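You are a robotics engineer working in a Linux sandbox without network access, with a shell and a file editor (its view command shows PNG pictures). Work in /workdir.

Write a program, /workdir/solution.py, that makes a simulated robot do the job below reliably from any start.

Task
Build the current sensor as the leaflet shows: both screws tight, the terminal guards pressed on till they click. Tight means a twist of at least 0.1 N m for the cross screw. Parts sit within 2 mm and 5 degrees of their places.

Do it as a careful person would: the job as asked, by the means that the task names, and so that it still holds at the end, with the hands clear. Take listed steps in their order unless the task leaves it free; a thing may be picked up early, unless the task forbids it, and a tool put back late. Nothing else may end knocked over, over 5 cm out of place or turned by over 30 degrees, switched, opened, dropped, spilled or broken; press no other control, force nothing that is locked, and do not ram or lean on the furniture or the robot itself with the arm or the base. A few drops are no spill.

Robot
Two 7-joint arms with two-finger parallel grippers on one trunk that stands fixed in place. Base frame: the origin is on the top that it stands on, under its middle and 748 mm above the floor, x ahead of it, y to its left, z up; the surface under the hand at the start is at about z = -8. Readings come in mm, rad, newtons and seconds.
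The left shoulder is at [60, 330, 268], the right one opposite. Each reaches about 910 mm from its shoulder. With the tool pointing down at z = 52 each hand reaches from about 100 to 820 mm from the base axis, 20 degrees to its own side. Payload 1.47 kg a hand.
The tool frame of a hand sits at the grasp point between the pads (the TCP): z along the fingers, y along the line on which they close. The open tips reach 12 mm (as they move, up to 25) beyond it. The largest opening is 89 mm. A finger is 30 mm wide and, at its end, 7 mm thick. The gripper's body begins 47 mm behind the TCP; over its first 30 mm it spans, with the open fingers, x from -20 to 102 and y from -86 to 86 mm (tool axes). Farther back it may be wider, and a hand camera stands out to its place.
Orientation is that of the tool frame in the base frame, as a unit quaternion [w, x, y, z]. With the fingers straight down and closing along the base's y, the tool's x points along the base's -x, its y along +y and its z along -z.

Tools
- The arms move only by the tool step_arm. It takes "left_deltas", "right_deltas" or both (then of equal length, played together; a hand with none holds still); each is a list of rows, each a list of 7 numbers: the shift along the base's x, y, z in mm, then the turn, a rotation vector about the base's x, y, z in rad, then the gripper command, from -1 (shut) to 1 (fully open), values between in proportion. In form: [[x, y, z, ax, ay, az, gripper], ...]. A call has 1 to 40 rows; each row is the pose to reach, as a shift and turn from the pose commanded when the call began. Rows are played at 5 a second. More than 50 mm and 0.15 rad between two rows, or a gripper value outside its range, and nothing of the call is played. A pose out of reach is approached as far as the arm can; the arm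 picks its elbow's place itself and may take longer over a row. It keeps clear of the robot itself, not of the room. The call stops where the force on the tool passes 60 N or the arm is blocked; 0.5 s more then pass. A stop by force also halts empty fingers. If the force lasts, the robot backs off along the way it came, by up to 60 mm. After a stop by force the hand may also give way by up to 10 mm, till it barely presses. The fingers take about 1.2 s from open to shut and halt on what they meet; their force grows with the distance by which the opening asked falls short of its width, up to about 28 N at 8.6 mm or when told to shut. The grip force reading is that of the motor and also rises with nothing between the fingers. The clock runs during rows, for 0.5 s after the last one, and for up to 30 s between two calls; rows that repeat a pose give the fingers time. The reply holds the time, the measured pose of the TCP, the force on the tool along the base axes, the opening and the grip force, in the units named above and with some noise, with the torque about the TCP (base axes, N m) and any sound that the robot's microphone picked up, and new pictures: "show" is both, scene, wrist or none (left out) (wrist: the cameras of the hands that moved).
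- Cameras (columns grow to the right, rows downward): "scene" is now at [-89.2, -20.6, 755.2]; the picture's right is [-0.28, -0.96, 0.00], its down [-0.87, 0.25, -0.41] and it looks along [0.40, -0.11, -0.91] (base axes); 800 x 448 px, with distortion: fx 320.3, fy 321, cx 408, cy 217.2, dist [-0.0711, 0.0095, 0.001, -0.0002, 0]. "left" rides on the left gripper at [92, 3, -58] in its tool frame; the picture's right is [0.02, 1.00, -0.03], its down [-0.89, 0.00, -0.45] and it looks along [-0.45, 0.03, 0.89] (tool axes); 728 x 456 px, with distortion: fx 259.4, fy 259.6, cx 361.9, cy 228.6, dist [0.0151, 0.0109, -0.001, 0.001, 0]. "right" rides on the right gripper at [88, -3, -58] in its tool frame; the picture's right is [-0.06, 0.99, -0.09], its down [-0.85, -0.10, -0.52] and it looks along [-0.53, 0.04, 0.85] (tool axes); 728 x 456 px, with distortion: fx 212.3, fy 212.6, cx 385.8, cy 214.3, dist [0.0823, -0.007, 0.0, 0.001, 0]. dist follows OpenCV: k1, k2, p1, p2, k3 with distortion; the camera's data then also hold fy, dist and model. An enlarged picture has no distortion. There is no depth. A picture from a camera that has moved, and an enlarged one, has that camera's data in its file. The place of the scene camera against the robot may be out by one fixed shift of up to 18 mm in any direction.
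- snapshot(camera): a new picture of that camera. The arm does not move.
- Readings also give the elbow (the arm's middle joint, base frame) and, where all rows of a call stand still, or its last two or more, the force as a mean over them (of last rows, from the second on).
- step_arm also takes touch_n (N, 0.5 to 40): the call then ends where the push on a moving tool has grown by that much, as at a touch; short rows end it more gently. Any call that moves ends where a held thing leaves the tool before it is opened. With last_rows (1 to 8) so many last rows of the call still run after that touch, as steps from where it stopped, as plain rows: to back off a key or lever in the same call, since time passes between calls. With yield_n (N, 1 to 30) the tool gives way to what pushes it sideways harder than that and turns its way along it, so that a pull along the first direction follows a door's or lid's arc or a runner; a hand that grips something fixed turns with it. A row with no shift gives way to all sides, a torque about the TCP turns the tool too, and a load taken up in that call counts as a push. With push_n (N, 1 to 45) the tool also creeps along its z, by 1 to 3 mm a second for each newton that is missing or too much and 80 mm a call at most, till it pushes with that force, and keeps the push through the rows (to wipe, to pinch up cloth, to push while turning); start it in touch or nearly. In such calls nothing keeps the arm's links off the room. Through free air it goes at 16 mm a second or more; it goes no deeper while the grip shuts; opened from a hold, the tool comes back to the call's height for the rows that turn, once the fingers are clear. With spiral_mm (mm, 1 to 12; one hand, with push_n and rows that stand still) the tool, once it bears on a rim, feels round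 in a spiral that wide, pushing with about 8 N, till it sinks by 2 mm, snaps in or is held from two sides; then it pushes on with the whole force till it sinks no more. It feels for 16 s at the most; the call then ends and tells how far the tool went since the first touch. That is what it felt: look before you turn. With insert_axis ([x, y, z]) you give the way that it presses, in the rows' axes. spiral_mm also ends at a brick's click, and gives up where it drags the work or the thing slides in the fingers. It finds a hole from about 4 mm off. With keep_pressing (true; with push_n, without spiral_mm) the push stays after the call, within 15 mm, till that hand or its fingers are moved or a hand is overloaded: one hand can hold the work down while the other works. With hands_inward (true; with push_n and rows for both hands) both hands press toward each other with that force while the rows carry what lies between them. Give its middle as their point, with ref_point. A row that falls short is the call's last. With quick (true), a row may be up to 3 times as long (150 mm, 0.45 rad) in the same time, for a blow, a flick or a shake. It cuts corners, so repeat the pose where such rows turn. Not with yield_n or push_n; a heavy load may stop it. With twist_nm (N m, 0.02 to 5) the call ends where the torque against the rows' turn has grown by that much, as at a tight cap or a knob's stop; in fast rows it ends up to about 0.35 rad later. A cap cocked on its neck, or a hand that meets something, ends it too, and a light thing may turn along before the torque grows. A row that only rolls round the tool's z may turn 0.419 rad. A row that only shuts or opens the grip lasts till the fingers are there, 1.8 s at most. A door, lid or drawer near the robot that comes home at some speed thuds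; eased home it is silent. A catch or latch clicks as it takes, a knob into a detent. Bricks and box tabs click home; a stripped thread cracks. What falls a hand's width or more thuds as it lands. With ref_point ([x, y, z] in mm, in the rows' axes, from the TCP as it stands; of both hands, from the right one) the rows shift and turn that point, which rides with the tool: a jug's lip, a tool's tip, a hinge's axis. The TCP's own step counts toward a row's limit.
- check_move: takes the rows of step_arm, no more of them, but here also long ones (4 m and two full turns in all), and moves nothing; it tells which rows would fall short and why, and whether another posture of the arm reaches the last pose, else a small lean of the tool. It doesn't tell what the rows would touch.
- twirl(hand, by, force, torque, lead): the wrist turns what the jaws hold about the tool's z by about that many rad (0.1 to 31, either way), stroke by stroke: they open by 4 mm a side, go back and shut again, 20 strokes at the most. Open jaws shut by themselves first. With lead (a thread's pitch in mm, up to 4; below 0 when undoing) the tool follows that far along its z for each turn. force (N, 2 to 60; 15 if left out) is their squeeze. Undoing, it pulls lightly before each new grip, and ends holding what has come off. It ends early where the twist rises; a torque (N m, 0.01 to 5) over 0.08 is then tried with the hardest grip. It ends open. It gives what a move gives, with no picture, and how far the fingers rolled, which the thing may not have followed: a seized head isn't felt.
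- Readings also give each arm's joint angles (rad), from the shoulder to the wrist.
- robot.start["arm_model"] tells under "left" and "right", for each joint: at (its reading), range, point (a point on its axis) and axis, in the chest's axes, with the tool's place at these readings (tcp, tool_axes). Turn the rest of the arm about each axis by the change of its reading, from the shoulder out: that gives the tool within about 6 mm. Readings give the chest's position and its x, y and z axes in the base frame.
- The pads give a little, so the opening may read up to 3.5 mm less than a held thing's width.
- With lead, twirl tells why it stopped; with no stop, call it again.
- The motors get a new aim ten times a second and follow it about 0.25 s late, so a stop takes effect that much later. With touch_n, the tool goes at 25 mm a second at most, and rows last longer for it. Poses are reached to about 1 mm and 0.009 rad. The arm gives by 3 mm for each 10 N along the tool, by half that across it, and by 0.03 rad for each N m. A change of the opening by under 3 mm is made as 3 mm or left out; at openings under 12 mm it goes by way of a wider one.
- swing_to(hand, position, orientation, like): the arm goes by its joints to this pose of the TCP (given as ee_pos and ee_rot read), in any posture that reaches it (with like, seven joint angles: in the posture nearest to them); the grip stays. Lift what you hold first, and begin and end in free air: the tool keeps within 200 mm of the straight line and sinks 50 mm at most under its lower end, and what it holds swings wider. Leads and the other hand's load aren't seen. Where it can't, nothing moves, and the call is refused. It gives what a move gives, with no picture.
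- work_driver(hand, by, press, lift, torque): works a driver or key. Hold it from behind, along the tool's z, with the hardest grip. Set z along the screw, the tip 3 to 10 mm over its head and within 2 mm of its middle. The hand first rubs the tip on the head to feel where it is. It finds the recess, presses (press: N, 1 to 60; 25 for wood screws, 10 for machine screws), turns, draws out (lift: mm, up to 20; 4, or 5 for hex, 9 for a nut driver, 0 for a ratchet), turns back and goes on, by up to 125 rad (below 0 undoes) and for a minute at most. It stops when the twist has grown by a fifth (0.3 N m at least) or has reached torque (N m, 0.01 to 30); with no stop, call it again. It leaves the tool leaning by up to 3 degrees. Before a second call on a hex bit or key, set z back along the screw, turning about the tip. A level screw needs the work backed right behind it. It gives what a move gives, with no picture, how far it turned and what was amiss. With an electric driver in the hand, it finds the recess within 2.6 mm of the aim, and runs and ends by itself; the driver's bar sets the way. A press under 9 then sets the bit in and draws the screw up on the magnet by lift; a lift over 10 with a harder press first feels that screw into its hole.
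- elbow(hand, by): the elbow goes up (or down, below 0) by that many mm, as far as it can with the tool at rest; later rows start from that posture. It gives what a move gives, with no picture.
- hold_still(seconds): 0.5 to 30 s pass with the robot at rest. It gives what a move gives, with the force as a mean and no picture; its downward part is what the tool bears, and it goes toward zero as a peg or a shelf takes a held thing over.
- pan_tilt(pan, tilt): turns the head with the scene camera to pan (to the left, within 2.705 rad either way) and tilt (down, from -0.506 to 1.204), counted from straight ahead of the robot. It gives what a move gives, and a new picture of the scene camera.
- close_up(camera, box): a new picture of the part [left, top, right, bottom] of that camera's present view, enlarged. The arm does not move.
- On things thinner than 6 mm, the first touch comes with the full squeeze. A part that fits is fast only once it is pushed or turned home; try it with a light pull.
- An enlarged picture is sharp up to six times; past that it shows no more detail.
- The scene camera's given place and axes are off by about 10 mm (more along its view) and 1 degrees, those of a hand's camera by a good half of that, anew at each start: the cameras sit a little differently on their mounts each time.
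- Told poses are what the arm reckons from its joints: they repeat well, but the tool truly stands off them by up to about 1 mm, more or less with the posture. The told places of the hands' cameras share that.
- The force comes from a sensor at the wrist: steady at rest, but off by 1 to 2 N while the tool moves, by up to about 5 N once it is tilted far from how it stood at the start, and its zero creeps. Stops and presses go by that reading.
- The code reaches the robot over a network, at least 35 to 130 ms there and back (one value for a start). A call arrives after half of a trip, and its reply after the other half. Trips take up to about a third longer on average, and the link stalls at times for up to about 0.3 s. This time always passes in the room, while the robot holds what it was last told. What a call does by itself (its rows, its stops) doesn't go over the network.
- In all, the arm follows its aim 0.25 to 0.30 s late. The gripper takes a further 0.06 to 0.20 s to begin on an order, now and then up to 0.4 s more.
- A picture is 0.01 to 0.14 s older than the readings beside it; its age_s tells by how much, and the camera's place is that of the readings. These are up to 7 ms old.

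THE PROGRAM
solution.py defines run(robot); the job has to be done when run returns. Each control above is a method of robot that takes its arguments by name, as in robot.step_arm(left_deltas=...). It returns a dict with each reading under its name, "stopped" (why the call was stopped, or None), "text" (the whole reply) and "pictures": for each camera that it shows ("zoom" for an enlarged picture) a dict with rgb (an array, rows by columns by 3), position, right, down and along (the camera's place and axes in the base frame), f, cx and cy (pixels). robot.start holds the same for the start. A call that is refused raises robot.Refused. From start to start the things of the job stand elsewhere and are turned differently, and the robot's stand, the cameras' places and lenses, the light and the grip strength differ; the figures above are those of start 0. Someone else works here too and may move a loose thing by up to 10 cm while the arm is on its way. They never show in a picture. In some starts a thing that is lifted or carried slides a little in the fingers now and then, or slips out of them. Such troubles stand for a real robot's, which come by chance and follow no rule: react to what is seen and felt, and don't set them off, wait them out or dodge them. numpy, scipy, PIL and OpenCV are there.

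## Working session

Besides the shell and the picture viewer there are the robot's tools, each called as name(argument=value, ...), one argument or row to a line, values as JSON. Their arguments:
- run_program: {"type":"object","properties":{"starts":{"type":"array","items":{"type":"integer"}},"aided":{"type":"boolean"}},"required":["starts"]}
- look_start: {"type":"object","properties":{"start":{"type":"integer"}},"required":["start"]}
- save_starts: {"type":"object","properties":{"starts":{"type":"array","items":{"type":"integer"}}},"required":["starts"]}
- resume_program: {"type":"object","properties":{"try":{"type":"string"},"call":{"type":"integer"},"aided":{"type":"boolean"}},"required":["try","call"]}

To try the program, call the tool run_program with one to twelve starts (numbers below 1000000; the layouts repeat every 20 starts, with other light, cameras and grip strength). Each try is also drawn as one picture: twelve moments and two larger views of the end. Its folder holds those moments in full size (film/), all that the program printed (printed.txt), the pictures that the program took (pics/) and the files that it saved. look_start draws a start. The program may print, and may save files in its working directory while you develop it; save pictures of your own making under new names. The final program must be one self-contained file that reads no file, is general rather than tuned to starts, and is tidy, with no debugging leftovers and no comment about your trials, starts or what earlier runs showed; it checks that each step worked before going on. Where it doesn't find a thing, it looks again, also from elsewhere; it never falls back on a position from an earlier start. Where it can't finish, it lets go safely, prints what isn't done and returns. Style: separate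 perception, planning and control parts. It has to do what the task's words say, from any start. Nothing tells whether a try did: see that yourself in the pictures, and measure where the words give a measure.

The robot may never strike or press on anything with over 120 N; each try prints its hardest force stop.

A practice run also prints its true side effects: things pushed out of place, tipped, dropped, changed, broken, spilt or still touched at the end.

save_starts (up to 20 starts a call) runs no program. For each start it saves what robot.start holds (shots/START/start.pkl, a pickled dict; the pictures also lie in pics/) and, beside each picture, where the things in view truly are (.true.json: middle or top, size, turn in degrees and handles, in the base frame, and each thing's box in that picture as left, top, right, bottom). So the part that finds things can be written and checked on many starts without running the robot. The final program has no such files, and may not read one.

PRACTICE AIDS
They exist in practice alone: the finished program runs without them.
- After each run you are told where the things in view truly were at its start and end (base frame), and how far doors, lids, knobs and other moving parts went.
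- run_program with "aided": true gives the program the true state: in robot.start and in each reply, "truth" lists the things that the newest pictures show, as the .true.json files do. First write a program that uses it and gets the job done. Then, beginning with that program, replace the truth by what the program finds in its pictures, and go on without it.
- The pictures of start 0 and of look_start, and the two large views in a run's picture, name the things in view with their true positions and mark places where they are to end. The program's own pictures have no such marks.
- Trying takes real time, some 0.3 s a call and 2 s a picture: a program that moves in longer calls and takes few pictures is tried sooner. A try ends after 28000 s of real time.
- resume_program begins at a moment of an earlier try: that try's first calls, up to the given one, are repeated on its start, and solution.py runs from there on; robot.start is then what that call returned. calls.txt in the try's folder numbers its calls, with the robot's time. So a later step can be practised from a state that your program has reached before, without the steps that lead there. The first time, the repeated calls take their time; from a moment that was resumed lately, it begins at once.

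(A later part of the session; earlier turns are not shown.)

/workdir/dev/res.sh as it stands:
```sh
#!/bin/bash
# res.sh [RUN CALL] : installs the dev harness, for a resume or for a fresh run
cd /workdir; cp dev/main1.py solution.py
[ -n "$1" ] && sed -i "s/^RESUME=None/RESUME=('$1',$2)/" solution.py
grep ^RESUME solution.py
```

```bash
cd /workdir && cat dev/t31.py && cat dev/main1.py && cat dev/dlib.py
```

```text
# t31.py NAME [starts] : recognition regression on dev/surveys.pkl
import os; os.environ['OMP_NUM_THREADS']=os.environ['OPENBLAS_NUM_THREADS']='1'
exec(open('/workdir/dev/olib.py').read())
import multiprocessing; from collections import defaultdict
cv2.setNumThreads(1); S=pickle.load(open('/workdir/dev/surveys.pkl','rb'))
def setup(n):
    s=S[n]; p=unpack(s['pic']); w=World(); w.resize(s['scale']); w.fixture.pose=s['fixture']; w.base.pose=s['base']; w.table=s['table']
    if 'white_of' in globals(): p.white=white_of(unpack(s['fix']),w)
    return w,PlanView(p,(-80,-660),(700,660),w.table+7,2.0)
def one(n):
    w,v=setup(n); w.backdrop=find_backdrop(v,w); F=recognise(v,w); w.take_note(F)
    v.blank(*[t for t in F if t.trust>PLAIN]); w.backdrop=find_backdrop(v,w)
    out=[]; truth=S[n]['truth']; hit=set()
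    for t in w.things[2:]:
        k=[i for i,(name,c) in enumerate(truth) if name==t.kind.name and norm((c-t.centre)[:2])<(10 if t.kind.small else 18)]
        rel=apply(inverse(w.fixture.pose),t.centre)[:2]; hit|=set(k)
        if not t.kind.sized: k=norm(rel-{'bar rack':(-230,70),'board rack':(225,-25),'screw holder':(0,-120)}[t.kind.name])<6
        if t.kind is DRIVER: k=k or t.trust>0.6
        out.append((t.kind.name,bool(k),round(t.trust,2),t.centre[:2].round(),round(t.note[0],2),round(float(w.backdrop_distance(t.centre)))))
    return n,out,[(name,c[:2]) for i,(name,c) in enumerate(truth) if i not in hit]
if __name__=='__main__':
    with multiprocessing.Pool(2) as P: R=P.map(one,[int(a) for a in sys.argv[2:]] or sorted(S),1)
    pickle.dump(R,open(f'/tmp/reg_{sys.argv[1]}.pkl','wb'))
    for k in KINDS:
        tp=sorted((o[2],n) for n,O,_ in R for o in O if o[0]==k.name and o[1]); fp=sorted(((o[2],n) for n,O,_ in R for o in O if o[0]==k.name and not o[1]),reverse=True)
        f=lambda L:' '.join(f'{a}@{n}' for a,n in L)
        print(k.name,'TP',len(tp),'med',np.median([a for a,_ in tp]),'low',f(tp[:4]),'| FP',len(fp),f(fp[:8]),'| MISS',*[n for n,_,M in R for m in M if m[0]==k.name])
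    print('driver room',sorted((o[5],n) for n,O,_ in R for o in O if o[0]=='screwdriver')[:10],'scores',sorted(o[4] for n,O,_ in R for o in O if o[0]=='screwdriver')[:10])
exec(open('/workdir/dev/dlib.py').read())
RESUME=None
def run(robot):
    robot=Spy(robot); SPY.append(robot); todo=list(steps())
    if RESUME: rig,world=load_state(robot,glob.glob('/workdir/runs/%s*/state_%d.pkl'%RESUME)[0]); todo=todo[1:]
    else: world=World(); rig=Rig(robot,world)
    try: build(rig,world,todo); finish(rig,world)
    except Exception: log(traceback.format_exc()); print('CRASHED')
    log('END real',round(time.time()-robot.t0),'cpu',round(time.process_time()),'left',[n for n,_ in todo]); pickle.dump(KEPT,open('kept.pkl','wb'))
# development harness: loads src, logs calls, keeps pictures
import builtins,glob,os,pickle,time,traceback,sys
for _f in sorted(glob.glob('/workdir/src/[0-9]*.py')): exec(compile(open(_f).read(),_f,'exec'))
np.set_printoptions(precision=2,suppress=True,linewidth=220)
_log=open('log.txt','w')
def log(*a): builtins.print(*a,file=_log,flush=True)
class Spy:
    def __init__(s,robot): s._r=robot; s.start=robot.start; s.Refused=robot.Refused; s.n=0; s.truth={}; s.t0=time.time()
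    def __getattr__(s,name):
        f=getattr(s._r,name)
        def g(**kw):
            if time.time()-s.t0>LIMIT[0]: raise TimeoutError('real time')
            s.n+=1; side='left' if 'left_deltas' in kw else 'right' if 'right_deltas' in kw else kw.get('hand')
            short={k:(f'{len(v)}x{np.array(v[-1])}' if k.endswith('deltas') else np.array(v) if isinstance(v,list) else v) for k,v in kw.items() if k!='orientation'}
            short=' '.join(f'{k}={v}' for k,v in short.items())
            try: r=f(**kw)
            except s.Refused as e: log(f'  #{s.n} {name} {short} REFUSED {e}'); raise
            if name=='check_move': log(f'  #{s.n} {name} {short} {r["text"][:200]}')
            elif side and 't' in r:
                extra=r['text'].split('head pan, tilt')[-1].split('\n',1)[1:]
                log(f'  #{s.n} t{r["t"]} {name} {short} -> {r[side+"_ee_pos"]} F{r[side+"_ft_force"]} M{r[side+"_moment"]} g{r[side+"_finger_gap"]}', np.array(r[side+'_joint angles']) if name=='swing_to' or len(kw.get(side+'_deltas',()))>5 else '', ' | '.join(extra).replace('\n',' | ').replace('the force on the tool changed by as much as was asked; the commanded pose now lies on the row\'s line, as far along as the tool got','TOUCH')[:400],*[f'{k}={r[k]}' for k in r if 'sound' in k or 'heard' in k])
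            else: log(f'  #{s.n} {name} {short}')
            s.last=r
            return r
        return g
def stash(p):
    os.makedirs('kept',exist_ok=True); path=os.path.abspath(f'kept/{len(KEPT)}.jpg'); cv2.imwrite(path,p.rgb[:,:,::-1],[cv2.IMWRITE_JPEG_QUALITY,97,cv2.IMWRITE_JPEG_SAMPLING_FACTOR,cv2.IMWRITE_JPEG_SAMPLING_FACTOR_444]); return path
def pack(p,**kw): return dict(rgb=stash(p),f=p.focal[0],fy=p.focal[1],cx=p.centre[0],cy=p.centre[1],dist=p.dist,camera=p.camera,name=p.name,hands=[(sh.gap,T) for sh,T in p.screens],**kw)
KEPT=[]; SPY=[]; LIMIT=[8000]
def keep(pictures,label,**kw):
    for p in pictures: KEPT.append(pack(p,label=label,n=SPY[0].n,truth=SPY[0].last.get('truth'),**kw))
def world_state(world):
    kn=lambda t: t.kind.name if t.kind else None
    return dict(more={k:getattr(world,k) for k in ('base_home','surveyed')},homes={k.name:v for k,v in world.homes.items()},table=world.table,scale=world.scale,things=[(kn(t),{k:v for k,v in t.__dict__.items() if k not in('kind','shape')}) for t in world.things])
def save_state(rig,world,name):
    st=dict(n=SPY[0].n,backdrop=world.backdrop.__dict__,**world_state(world),
      cams=[(c.told,c.error) for c in (rig.scene,*[a.camera for a in rig.arms])],opening=[a.opening for a in rig.arms],start={k:v for k,v in SPY[0].start.items()})
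    pickle.dump(st,open(f'state_{name}.pkl','wb'))
def load_state(robot,path):
    st=pickle.load(open(path,'rb')); now=robot.start; robot.start=st['start']; robot.n=st['n']; world=World(); rig=Rig(robot,world)
    world.__dict__.update(st.get('more',{})); world.table=st['table']; world.resize(st['scale']); world.backdrop.__dict__.update(st['backdrop'])
    for i,(k,d) in enumerate(st['things']):
        if i>1: kind=next(x for x in KINDS if x.name==k); world.things.append(Thing(kind,world.shape(kind),None))
        world.things[i].__dict__.update(d)
    world.homes={k:st['homes'][k.name] for k in KINDS if k.name in st['homes']}
    for c,(t,e) in zip((rig.scene,*[a.camera for a in rig.arms]),st['cams']): c.told,c.error=t,e
    for a,o in zip(rig.arms,st['opening']): a.opening=o
    rig.call('hold_still',seconds=0.5)
    return rig,world
```

```bash
cd /workdir && cat src/26_recognise.py src/22_colour.py src/60_setup.py src/68_job.py
```

```text
def pattern_middle(kind, shape):
    return (0, 0, 52) if kind is DRIVER else shape.bounds.mean(0)


def resting_pose(kind, shape, rest, place, yaw):
    """The pose of a thing that lies in this way at a place on the table."""
    height, spin = rest
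    T = pose(rotation=rot(EZ * yaw) @ rot(spin))
    corners = apply(T, np.vstack(shape.corners))
    middle = apply(T, pattern_middle(kind, shape))
    return shifted(T, place - (middle[0], middle[1], corners[:, 2].min() - height))


def swivelled(picture, shape, T, angle, reach, blur):
    """The best match of a shape that may be turned by up to this angle about the vertical and shifted by reach."""
    middle, spread = apply(T, shape.bounds.mean(0)), picture.spread(T[:3, 3], blur)
    return max((best_shift(picture, shape, swung(T, middle, spin * EZ), reach, spread=spread)
                for spin in np.linspace(-angle, angle, 5)), key=first)


def unrolled(kind, T):
    """For a round thing, the same pose with its y level."""
    return T @ turn(np.arctan2(-T[2, 1], -T[2, 0]) * EZ) if kind.round else T


def bearing(thing):
    """The yaw of a lying thing, counted from its usual rest."""
    return heading(unrolled(thing.kind, thing.pose) @ inverse(thing.kind.rest))


def levelled(kind, shape, T, table):
    """The nearest pose in which the thing lies flat on the table."""
    T = unrolled(kind, T)
    ups = [-EZ, kind.rest[2, :3]] if kind.round else AXES
    up = T[:3, :3] @ max(ups, key=lambda v: v @ T[2, :3])
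    T = swung(T, apply(T, shape.bounds.mean(0)), unit(np.cross(up, EZ)) * np.arccos(min(up[2], 1)))
    return shifted(T, EZ * (table - apply(T, np.vstack(shape.corners))[:, 2].min()))


def flattened(kind, shape, T, table, eye):
    """The pose flat on the table that looks like T from eye; None if T lies clearly higher."""
    flat = levelled(kind, shape, T, table)
    drops = (apply(unrolled(kind, T), shape.box) - apply(flat, shape.box))[:, 2]
    ray = flat[:3, 3] - eye
    return shifted(flat, -ray * (1, 1, 0) * drops.mean() / ray[2]) if drops.max() < 3 else None


def settled(kind, shape, T, table, eye):
    """The pose on or above the table that looks like T from eye."""
    flat, ray = flattened(kind, shape, T, table, eye), eye - T[:3, 3]
    sunk = max(table - apply(T, np.vstack(shape.corners))[:, 2].min(), 0)
    return shifted(T, sunk * ray / ray[2]) if flat is None else flat


def best_fit(picture, kind, world, pixel, yaw, rests, screens, reach):
    """Tries the ways in which a thing could lie at a pixel of the picture."""
    shape = world.shape(kind)
    period = np.pi if len(kind.symmetries) > 1 and rests is kind.rests else 2 * np.pi
    stride = np.pi / 12 if kind.small else 0.05
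    if kind.small:
        yaws = yaw + np.arange(0, period, stride)
    else:
        spins = stride * np.arange(-(reach // 5), reach // 5 + 1)
        yaws = [yaw + flip + spin for flip in np.arange(0, period, np.pi) for spin in spins]
    spread = picture.spread(picture.at_height(pixel, world.table), 1.3)
    guesses = []
    for rest, angle in itertools.product(rests, yaws):
        T = resting_pose(kind, shape, rest, world.table * EZ, angle)
        place = picture.at_height(pixel, apply(T, shape.bounds.mean(0))[2])
        guesses.append(best_shift(picture, shape, shifted(T, place * (1, 1, 0)), reach, spread=spread))
    guesses = [swivelled(picture, shape, T, 0.4 * stride, 2, 0.5) for _, T in best_of(guesses, 5)]
    free = len(rests) > 1
    sigma = (4, 4, 3 if free else 1, *[0.05 if free else 0.01] * 2, 0.2)
    fit = best_supported(fit_pose([picture], shape, T, sigma, 1.5 if kind.small else 2.5, screens)
                         for _, T in best_of(guesses, 3))
    fit.pose = unrolled(kind, fit.pose)
    return fit


def examine(picture, kind, world, spot, others, reach):
    """The thing of this kind that best explains the picture within reach of a spot (a pose on the table)."""
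    shape = world.shape(kind)
    radius = norm(np.ptp(shape.bounds, axis=0)) / 2
    crop = picture.cropped(spot[None, :3, 3], (1.6 if kind is DRIVER else 1.1) * radius + reach + 8)
    larger = [world.fixture, world.base] + [t for t in others if kind.small and not t.kind.small]
    screens = [t.screen for t in larger if norm(t.centre - spot[:3, 3]) < t.radius + radius]
    pixel = crop.project(spot[:3, 3])
    fit = best_fit(crop, kind, world, pixel, heading(spot), kind.rests, screens, reach)
    thing = Thing(kind, shape, fit.pose, fit.support)
    if thing.trust < CERTAIN and kind.odd_rests:
        fit = best_fit(crop, kind, world, pixel, heading(spot), kind.odd_rests, screens, reach)
        if fit.support - ODD_REST_DOUBT > thing.trust:
            thing = Thing(kind, shape, fit.pose, fit.support - ODD_REST_DOUBT)
    thing.pose = settled(kind, shape, thing.pose, world.table, crop.eye)
    shown, whole = (len(visible_edges(crop, *thing.screen, hiding)[0]) for hiding in (screens, ()))
    thing.trust *= min(shown / (whole + 1) + 0.35, 1)
    return thing


def in_sight(picture, point):
    """Whether the camera sees a point past the hands, the arms and the mast."""
    ray = np.linspace(point, picture.eye, 40)[1:-8]
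    gaps = cdist(ray, picture.balls[:, :3]) - picture.balls[:, 3]
    free = min(gaps.min(initial=1), mast_distance(ray[ray[:, 2] < 500]).min(initial=1), column_distance(ray).min())
    return free > 0 and unscreened(picture, point[None])[0] and picture.colours(point).any()


def share_in_view(picture, thing):
    points = apply(thing.pose, thing.shape.points[::3])
    return np.mean(unscreened(picture, points) & picture.colours(points).any(1))


def covered(points, thing, eye):
    """The share of the points that lie within the thing's outline as seen from eye."""
    back = inverse(thing.pose)
    return thing.shape.hides(apply(back, eye + 2 * (points - eye)), apply(back, eye), 1.5).mean()


def without_doubles(things, eye):
    """Of things that claim the same patch of a picture, keeps the likelier."""
    kept = []
    for thing in sorted(things, key=lambda t: t.trust + 0.1 * (not t.kind.small), reverse=True):
        rivals = [t for t in kept if thing.trust < CERTAIN or t.kind.colour == thing.kind.colour]
        if all(covered(apply(thing.pose, thing.shape.points[::3]), t, eye) < 0.55 for t in rivals):
            kept.append(thing)
    return kept


def recognise(view, world, kinds=KINDS):
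    """The loose things that a plan view shows."""
    picture, found = view.picture, []
    view.blank(world.fixture, world.base, *world.fitted())
    for kind in kinds:
        yaws = np.arange(0, np.pi, np.pi / (2 if kind.small else 36))
        tries = 12
        for score, spot in view.peaks(kind.pattern, yaws, world.scale if kind.sized else 1.0, 0.35, 10, 60):
            if not tries or sum(t.kind is kind and t.trust > PLAIN for t in found + world.fitted()) >= kind.count:
                break
            point = spot[None, :3, 3]
            sure = [t for t in found if t.trust > (SURE if t.kind.colour != kind.colour or t.kind is kind else CERTAIN)]
            taken = any(covered(point, t, picture.eye) for t in sure if kind.small or t.kind.colour == kind.colour)
            nearer = point[0] - (25 if kind.small else 105) * (score > 0.8) * world.fixture.pose[:3, 1]
            if not taken and (world.is_open(point[0]) or world.is_open(nearer)) and in_sight(picture, point[0]):
                tries -= 1
                thing = examine(picture, kind, world, spot, sure, 8)
                if thing.trust < SURE and score > 0.55 and tries > 7 and not kind.small:
                    thing = examine(picture, kind, world, spot, sure, 20)
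                thing.note = score, thing.trust  # DEV
                thing.trust *= min(score + 0.35, 1) * min(share_in_view(picture, thing) + 0.2, 1)
                if thing.trust > (SURE if kind is DRIVER else 0.8) or world.is_open(point[0]):
                    found.append(thing)
    return without_doubles([thing for thing in found if thing.trust > LIKELY], picture.eye)


def find_backdrop(view, world):
    """Makes out where the bare mat ends behind the fixture."""
    ys = Backdrop.Y[Backdrop.Y >= Backdrop.NEAREST]
    points = apply(world.fixture.pose, np.reshape(box_corners(Backdrop.X, ys, [-PLATE_THICKNESS]), (-1, len(ys), 3)))
    cells = (view.picture.at_height(view.picture.project(points), view.z) - view.points[0, 0])[..., :2] / view.step
    inside = ((cells > 0) & (cells < view.shown.shape[::-1])).all(-1)
    taken = (lookup(np.where(view.shown, view.maps["other"], 1), cells) > 0.5) | ~inside
    taken = np.pad(ndimage.binary_fill_holes(taken), ((0, 0), (0, 9)), constant_values=True)
    bulky = ndimage.binary_dilation(ndimage.binary_opening(taken, np.ones((8, 8))), iterations=4, mask=taken)
    first_cell = bulky.argmax(1)
    blue = np.pad(lookup(view.maps["blue"], cells), ((0, 0), (0, 20)))
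    bins = np.take_along_axis(blue, first_cell[:, None] + np.arange(6), 1).mean(1) > 0.3
    return Backdrop(ys[0] + (first_cell - 0.5) * Backdrop.STEP, bins)
# ----------------------------------------------------------------------------------------------
# Perception: finding things by their colour and outline
# ----------------------------------------------------------------------------------------------

def ramp(values, low, high):
    return np.clip((values - low) / (high - low), 0, 1)


class PlanView:
    """A picture laid out on a level plane, with a map (0 to 1) for each kind of colour."""

    def __init__(self, picture, low, high, z, step):
        self.picture, self.z, self.step = picture, z, step
        xs, ys = (np.arange(a, b, step) for a, b in zip(low, high))
        self.points = np.stack([*np.meshgrid(xs, ys), np.full((len(ys), len(xs)), z)], -1)
        pixels = picture.project(self.points)
        self.rgb = lookup(cv2.blur(picture.rgb, (3, 3)), pixels).astype(np.float32)
        self.shown = picture.contains(pixels) & self.rgb.any(2)
        r, g, b = np.moveaxis(self.rgb, 2, 0)
        greenness = (g - r) / (g + r + 20)
        self.mat = self.mat_colour(self.shown & (greenness > 0.1) & (g > 0.85 * b))
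        mat_r, mat_g, _ = np.moveaxis(self.mat, 2, 0)
        green = ramp(greenness * (mat_g + mat_r + 20) / np.maximum(mat_g - mat_r, 5), 0.35, 0.75)
        blue = ramp((b - g) / (b + g + 20), 0.06, 0.2) * ramp((b - r) / (b + r + 20), 0.1, 0.25)
        warm = ramp((r - b) / (r + b + 20), 0.14, 0.28) * ramp((r - g) / (r + g + 20), 0.0, 0.04)
        grey = (1 - green) * (1 - blue) * (1 - warm)
        ratios = self.ratios(self.mat)
        tint = np.hypot(ratios[..., 0] - ratios[..., 1], ratios[..., 2] - ratios[..., 1])
        value = self.rgb.max(2) / mat_g
        maps = dict(blue=blue, warm=warm, grey=grey, light=grey * ramp(value, 0.65, 0.95),
                    dark=ramp(value, 0.8, 0.55) * (1 - blue) * (1 - warm),
                    other=ramp(np.hypot(tint, 0.6 * ratios[..., 1]), 0.1, 0.28))
        unlike = ramp(np.hypot(tint, 0.8 * ratios[..., 1]), 0.08, 0.22)
        maps["laminate"] = unlike * ramp(greenness, 0.05, 0.12) * (1 - blue) * ramp(value, 1.2, 1.0)
        self.maps = {name: (values * self.shown).astype(np.float32) for name, values in maps.items()}

    def ratios(self, colour):
        """How much brighter the view is than a green, as logarithms; a weak red is raised clear of the noise."""
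        floor = 12 + np.maximum(0.3 * colour[..., 1:2] - colour, 0)
        return np.log((self.rgb + floor) / (colour + floor))

    def mat_colour(self, greenish):
        """The colour that the bare mat has at each place, with its shadows and its sheen."""
        typical = np.median(self.rgb[greenish], 0) if greenish.any() else np.array([60, 150, 110], np.float32)
        r, g, b = np.moveaxis(self.ratios(typical), 2, 0)
        bare = greenish & (np.abs(b - g) < 0.14) & (r - g < 0.6) & (g > -0.9)
        size = np.maximum(np.array(bare.shape[::-1]) * self.step // 8, 2).astype(int).tolist()
        sums = cv2.resize(np.dstack([self.rgb, np.ones_like(bare)]) * bare[..., None], size, interpolation=cv2.INTER_AREA)
        sums = cv2.GaussianBlur(sums, (0, 0), 3.5) + 0.01 * np.append(typical, 1)
        return cv2.resize((sums[..., :3] / sums[..., 3:]).astype(np.float32), bare.shape[::-1])

    def blank(self, *things):
        """Takes what these things cover out of the colour maps."""
        for thing in things:
            for corners in thing.shape.corners:
                rays = apply(thing.pose, corners) - self.picture.eye
                shadow = self.picture.eye + rays * (self.z - self.picture.eye[2]) / np.minimum(rays[:, 2:], -1)
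                cells = cv2.convexHull(np.round((shadow - self.points[0, 0])[:, :2] / self.step).astype(np.int32))
                for values in self.maps.values():
                    cv2.fillConvexPoly(values, cells, 0)

    def matches(self, pattern, yaws, scale=1.0):
        """For each place the best score of the pattern, and its yaw."""
        n = int(max(np.hypot(*outer) for _, _, outer, _ in pattern) * scale / self.step) + 1
        xs, ys = np.meshgrid(*[np.arange(-n, n + 1) * self.step / scale] * 2)
        best, best_yaw = np.full(self.shown.shape, -9.0), np.zeros(self.shown.shape)
        for yaw in yaws:
            u, v = np.abs(xs * np.cos(yaw) + ys * np.sin(yaw)), np.abs(ys * np.cos(yaw) - xs * np.sin(yaw))
            kernels = {}
            for colour, weight, *sizes in pattern:
                outer, inner = (ramp(np.minimum(a - u, b - v) / self.step, -0.5, 0.5) * (a > 0) for a, b in sizes)
                frame = np.maximum(outer - inner, 0)
                kernels[colour] = kernels.get(colour, 0) + weight * frame / frame.sum()
            score = sum(cv2.filter2D(self.maps[c], -1, k, borderType=cv2.BORDER_CONSTANT) for c, k in kernels.items())
            best_yaw[score > best] = yaw
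            best = np.maximum(best, score)
        return best, best_yaw

    def peaks(self, pattern, yaws, scale, least, apart, count):
        """The best places of a pattern, as scores and poses."""
        score, yaw = self.matches(pattern, yaws, scale)
        tops = (score == ndimage.maximum_filter(score, int(2 * apart / self.step) | 1)) & (score > least)
        cells = sorted(map(tuple, np.argwhere(tops)), key=lambda cell: -score[cell])[:count]
        return [(float(score[cell]), pose(self.points[cell], rot(EZ * yaw[cell]))) for cell in cells]
# ----------------------------------------------------------------------------------------------
# The job: getting to know the place
# ----------------------------------------------------------------------------------------------

def overview(rig):
    """A sharp picture of the whole table."""
    return rig.scene.mosaic(np.array(box_corners(np.arange(-60, 700, 20), np.arange(-640, 641, 20), [0])), 4.5)


def varied_views(arm, point, count):
    """Easy tool poses from which the camera sees the point, turned as differently as can be."""
    planner, views = arm.planner, []
    for slant, yaw in itertools.product((0.25, -0.2, 0.7), np.arange(8) * np.pi / 4):
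        T = arm.view(point, yaw, slant, 215)
        postures, strains = planner.postures([T])
        if len(postures) and planner.hand_room(T)[0] > 35 and planner.arm_room(postures[0])[0] > 25:
            views.append((T, postures[0], strains[0] + abs(slant - 0.25)))
    chosen = [min(views, key=lambda view: view[2])]
    while len(chosen) < count:
        chosen.append(max(views, key=lambda view: min(norm(view[0][:3, 2] - T[:3, 2]) + 0.3 * norm(view[0][:3, 0] - T[:3, 0])
                                                      for T, _, _ in chosen) - 0.45 * view[2]))
    order = min(itertools.permutations(chosen[1:]),
                key=lambda rest: np.abs(np.diff([q for _, q, _ in (chosen[0], *rest)], axis=0)).max(1).sum())
    return [T for T, _, _ in (chosen[0], *order)]


def calibrate_hand(arm, world):
    """Looks at the fixture from several sides to learn how the hand's camera sits."""
    for count in (5, 8):
        arm.camera.error, pictures = np.eye(4), []
        arm.park()
        tool, aim = arm.pose, world.fixture.pose[:3, 3]
        fingers = [arm.camera.close_up(apply(tool, (0, k * 47, 0)), 26) for k in SIGNS]
        for T in varied_views(arm, aim, count):
            try:
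                arm.travel(shifted(T, world.fixture.pose[:3, 3] - aim))
            except Unreachable:
                continue
            arm.rest(1)
            pictures.append(arm.camera.close_up(apply(world.fixture.pose, world.fixture.shape.box), 22 if pictures else 50))
            seeming = apparent_fixture(pictures[0], world) if len(pictures) == 1 else None
            if seeming is not None:
                world.fixture.pose = pose((*seeming[:2, 3], aim[2]), seeming[:3, :3])
        keep(pictures, 'cal')  # DEV
        error = calibrate(pictures, fingers, tool, world)
        if error is not None:
            arm.camera.error = error
            return
    raise Trouble(f"the {arm.side} camera does not make out the base")


def calibrate_scene(camera, world):
    """Corrects the scene camera by the fixture, whose place the hands' cameras have measured."""
    picture = camera.close_up(apply(world.fixture.pose, world.fixture.shape.box), 45)
    keep([picture], 'fix')  # DEV
    T = apparent_fixture(picture, world)
    if T is not None:
        T = fit_pose([picture], world.fixture.shape, T, (10, 10, 15, 0.02, 0.02, 0.02), 3, [(world.base.shape, T)]).pose
        camera.error = camera.error @ inverse(picture.camera) @ world.fixture.pose @ inverse(T) @ picture.camera
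# ----------------------------------------------------------------------------------------------
# The job as a whole
# ----------------------------------------------------------------------------------------------

def prepare(rig, world):
    """Finds the fixture and calibrates the cameras on it."""
    rig.turn_head(0.0, 1.15)
    world.fixture.pose = world.base.pose = pose((350, 0, world.table + PLATE_THICKNESS), rot(-QUARTER * EZ))
    for arm in sorted(rig.arms, key=lambda a: -abs(a.pose[1, 3])):
        arm.park()
    T = find_fixture(overview(rig), world, (100, -550), (700, 550), np.radians(np.arange(-180, 0, 4)), 3)
    if T is None:
        raise Trouble("the fixture is not to be seen")
    world.fixture.pose = world.base.pose = T
    for arm in rig.arms:
        calibrate_hand(arm, world)
        arm.park()
    calibrate_scene(rig.scene, world)
    world.base_home = world.base.pose


def free_hands(rig, world):
    """Lays down whatever the hands hold."""
    for arm in filter(holds_from_behind, rig.arms):
        hand_over(arm)
    for arm in rig.arms:
        if arm.load:
            lay_down(arm, world, world.homes[DRIVER] if arm.load.kind is DRIVER else None)


def persist(step, rig, world, tries=20):
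    """Does a step with free hands, and does it anew after trouble or after a picture that made no sense."""
    for _ in range(tries):
        try:
            free_hands(rig, world)
            step(rig, world)
            return
        except (Trouble, ValueError, cv2.error) as trouble:
            log('TROUBLE', repr(trouble), [f.name for f in traceback.extract_tb(trouble.__traceback__)][1:], 'call', SPY[0].n)  # DEV
            reason = str(trouble)
            if isinstance(trouble, Lost) and all(arm.load is not trouble.thing for arm in rig.arms):
                world.forget(trouble.thing)
    raise Trouble(reason)


def clear_hands(rig, _):
    for arm in rig.arms:
        arm.park()


def steps():
    """The steps of the job in their order, each with its name."""
    yield "finding the base", prepare
    for stage in STAGES:
        for number in range(stage.kind.count):
            yield f"{stage.kind.name} {number + 1}", functools.partial(fit_part, stage=stage, number=number)
        if stage.kind is SCREW:
            yield "tightening the screws", tighten_screws
            yield "putting the screwdriver back", return_driver
    yield "centring the sensor in the fixture", centre_sensor


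def build(rig, world, to_do):
    try:
        while to_do:
            persist(to_do[0][1], rig, world)
            del to_do[0]
        print("The current sensor is built.")
    except Trouble as trouble:
        print(f"Gave up because {trouble}. Not done: {', '.join(name for name, _ in to_do)}.")


def finish(rig, world):
    """Leaves the hands empty and clear; a load for which there is no better place is set straight down."""
    try:
        persist(clear_hands, rig, world)
    except Trouble as trouble:
        print(f"The hands could not be parked: {trouble}.")
        for arm in rig.arms:
            with contextlib.suppress(Trouble):
                if arm.load:
                    set_down(arm, shifted(arm.pose, (world.table - arm.pose[2, 3]) * EZ))


def run(robot):
    world = World()
    rig = Rig(robot, world)
    build(rig, world, list(steps()))
    finish(rig, world)
```

```bash
cd /workdir && grep -n "blank" src/*.py | head; sed -i 's/if t.trust>PLAIN\]); w.backdrop/if t.trust>SURE]); w.backdrop/' dev/t31.py; time python3 dev/t31.py c11 2>&1 | cut -c1-260
```

```text
src/22_colour.py:52:    def blank(self, *things):
src/26_recognise.py:132:    view.blank(world.fixture, world.base, *world.fitted())
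src/64_handle.py:15:    view.blank(*[thing for thing in found if thing.trust > SURE])
src/64_handle.py:35:        view.blank(*[t for t in world.things if t.trust > SURE])
bar rack TP 53 med 0.71 low 0.53@123 0.54@103 0.55@143 0.56@125 | FP 0  | MISS
board rack TP 50 med 0.86 low 0.44@135 0.51@138 0.51@140 0.52@120 | FP 0  | MISS
screw holder TP 53 med 0.63 low 0.44@173 0.52@170 0.55@104 0.55@135 | FP 0  | MISS
screwdriver TP 52 med 0.675 low 0.56@145 0.57@125 0.58@138 0.6@139 | FP 1 0.58@140 | MISS
hood TP 51 med 0.93 low 0.86@146 0.87@145 0.89@104 0.9@105 | FP 0  | MISS
board TP 53 med 0.79 low 0.41@193 0.42@173 0.69@133 0.69@142 | FP 0  | MISS
terminal guard TP 103 med 0.81 low 0.63@133 0.63@172 0.65@153 0.69@140 | FP 0  | MISS 132 150 152
bar TP 159 med 0.9 low 0.47@107 0.63@107 0.63@146 0.64@126 | FP 0  | MISS
sensing block TP 155 med 0.83 low 0.63@130 0.73@135 0.73@139 0.74@123 | FP 0  | MISS 120 150 170 190
core TP 154 med 0.87 low 0.72@173 0.75@193 0.76@133 0.77@121 | FP 0  | MISS
screw TP 69 med 0.65 low 0.48@136 0.51@156 0.52@105 0.54@123 | FP 36 0.76@107 0.75@124 0.74@144 0.73@147 0.7@102 0.67@164 0.67@146 0.66@153 | MISS 103 135
driver room [(37, 140), (39, 100), (39, 120), (46, 104), (46, 124), (46, 164), (47, 101), (49, 121), (49, 144), (50, 184)] scores [0.92, 0.94, 0.96, 1.0, 1.03, 1.03, 1.04, 1.04, 1.04, 1.05]
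real	5m37.857s
user	10m34.817s
sys	0m3.942s
```

```bash
cd /workdir && dev/res.sh; rm -rf runs/*/pics
```

```text
RESUME=None
```

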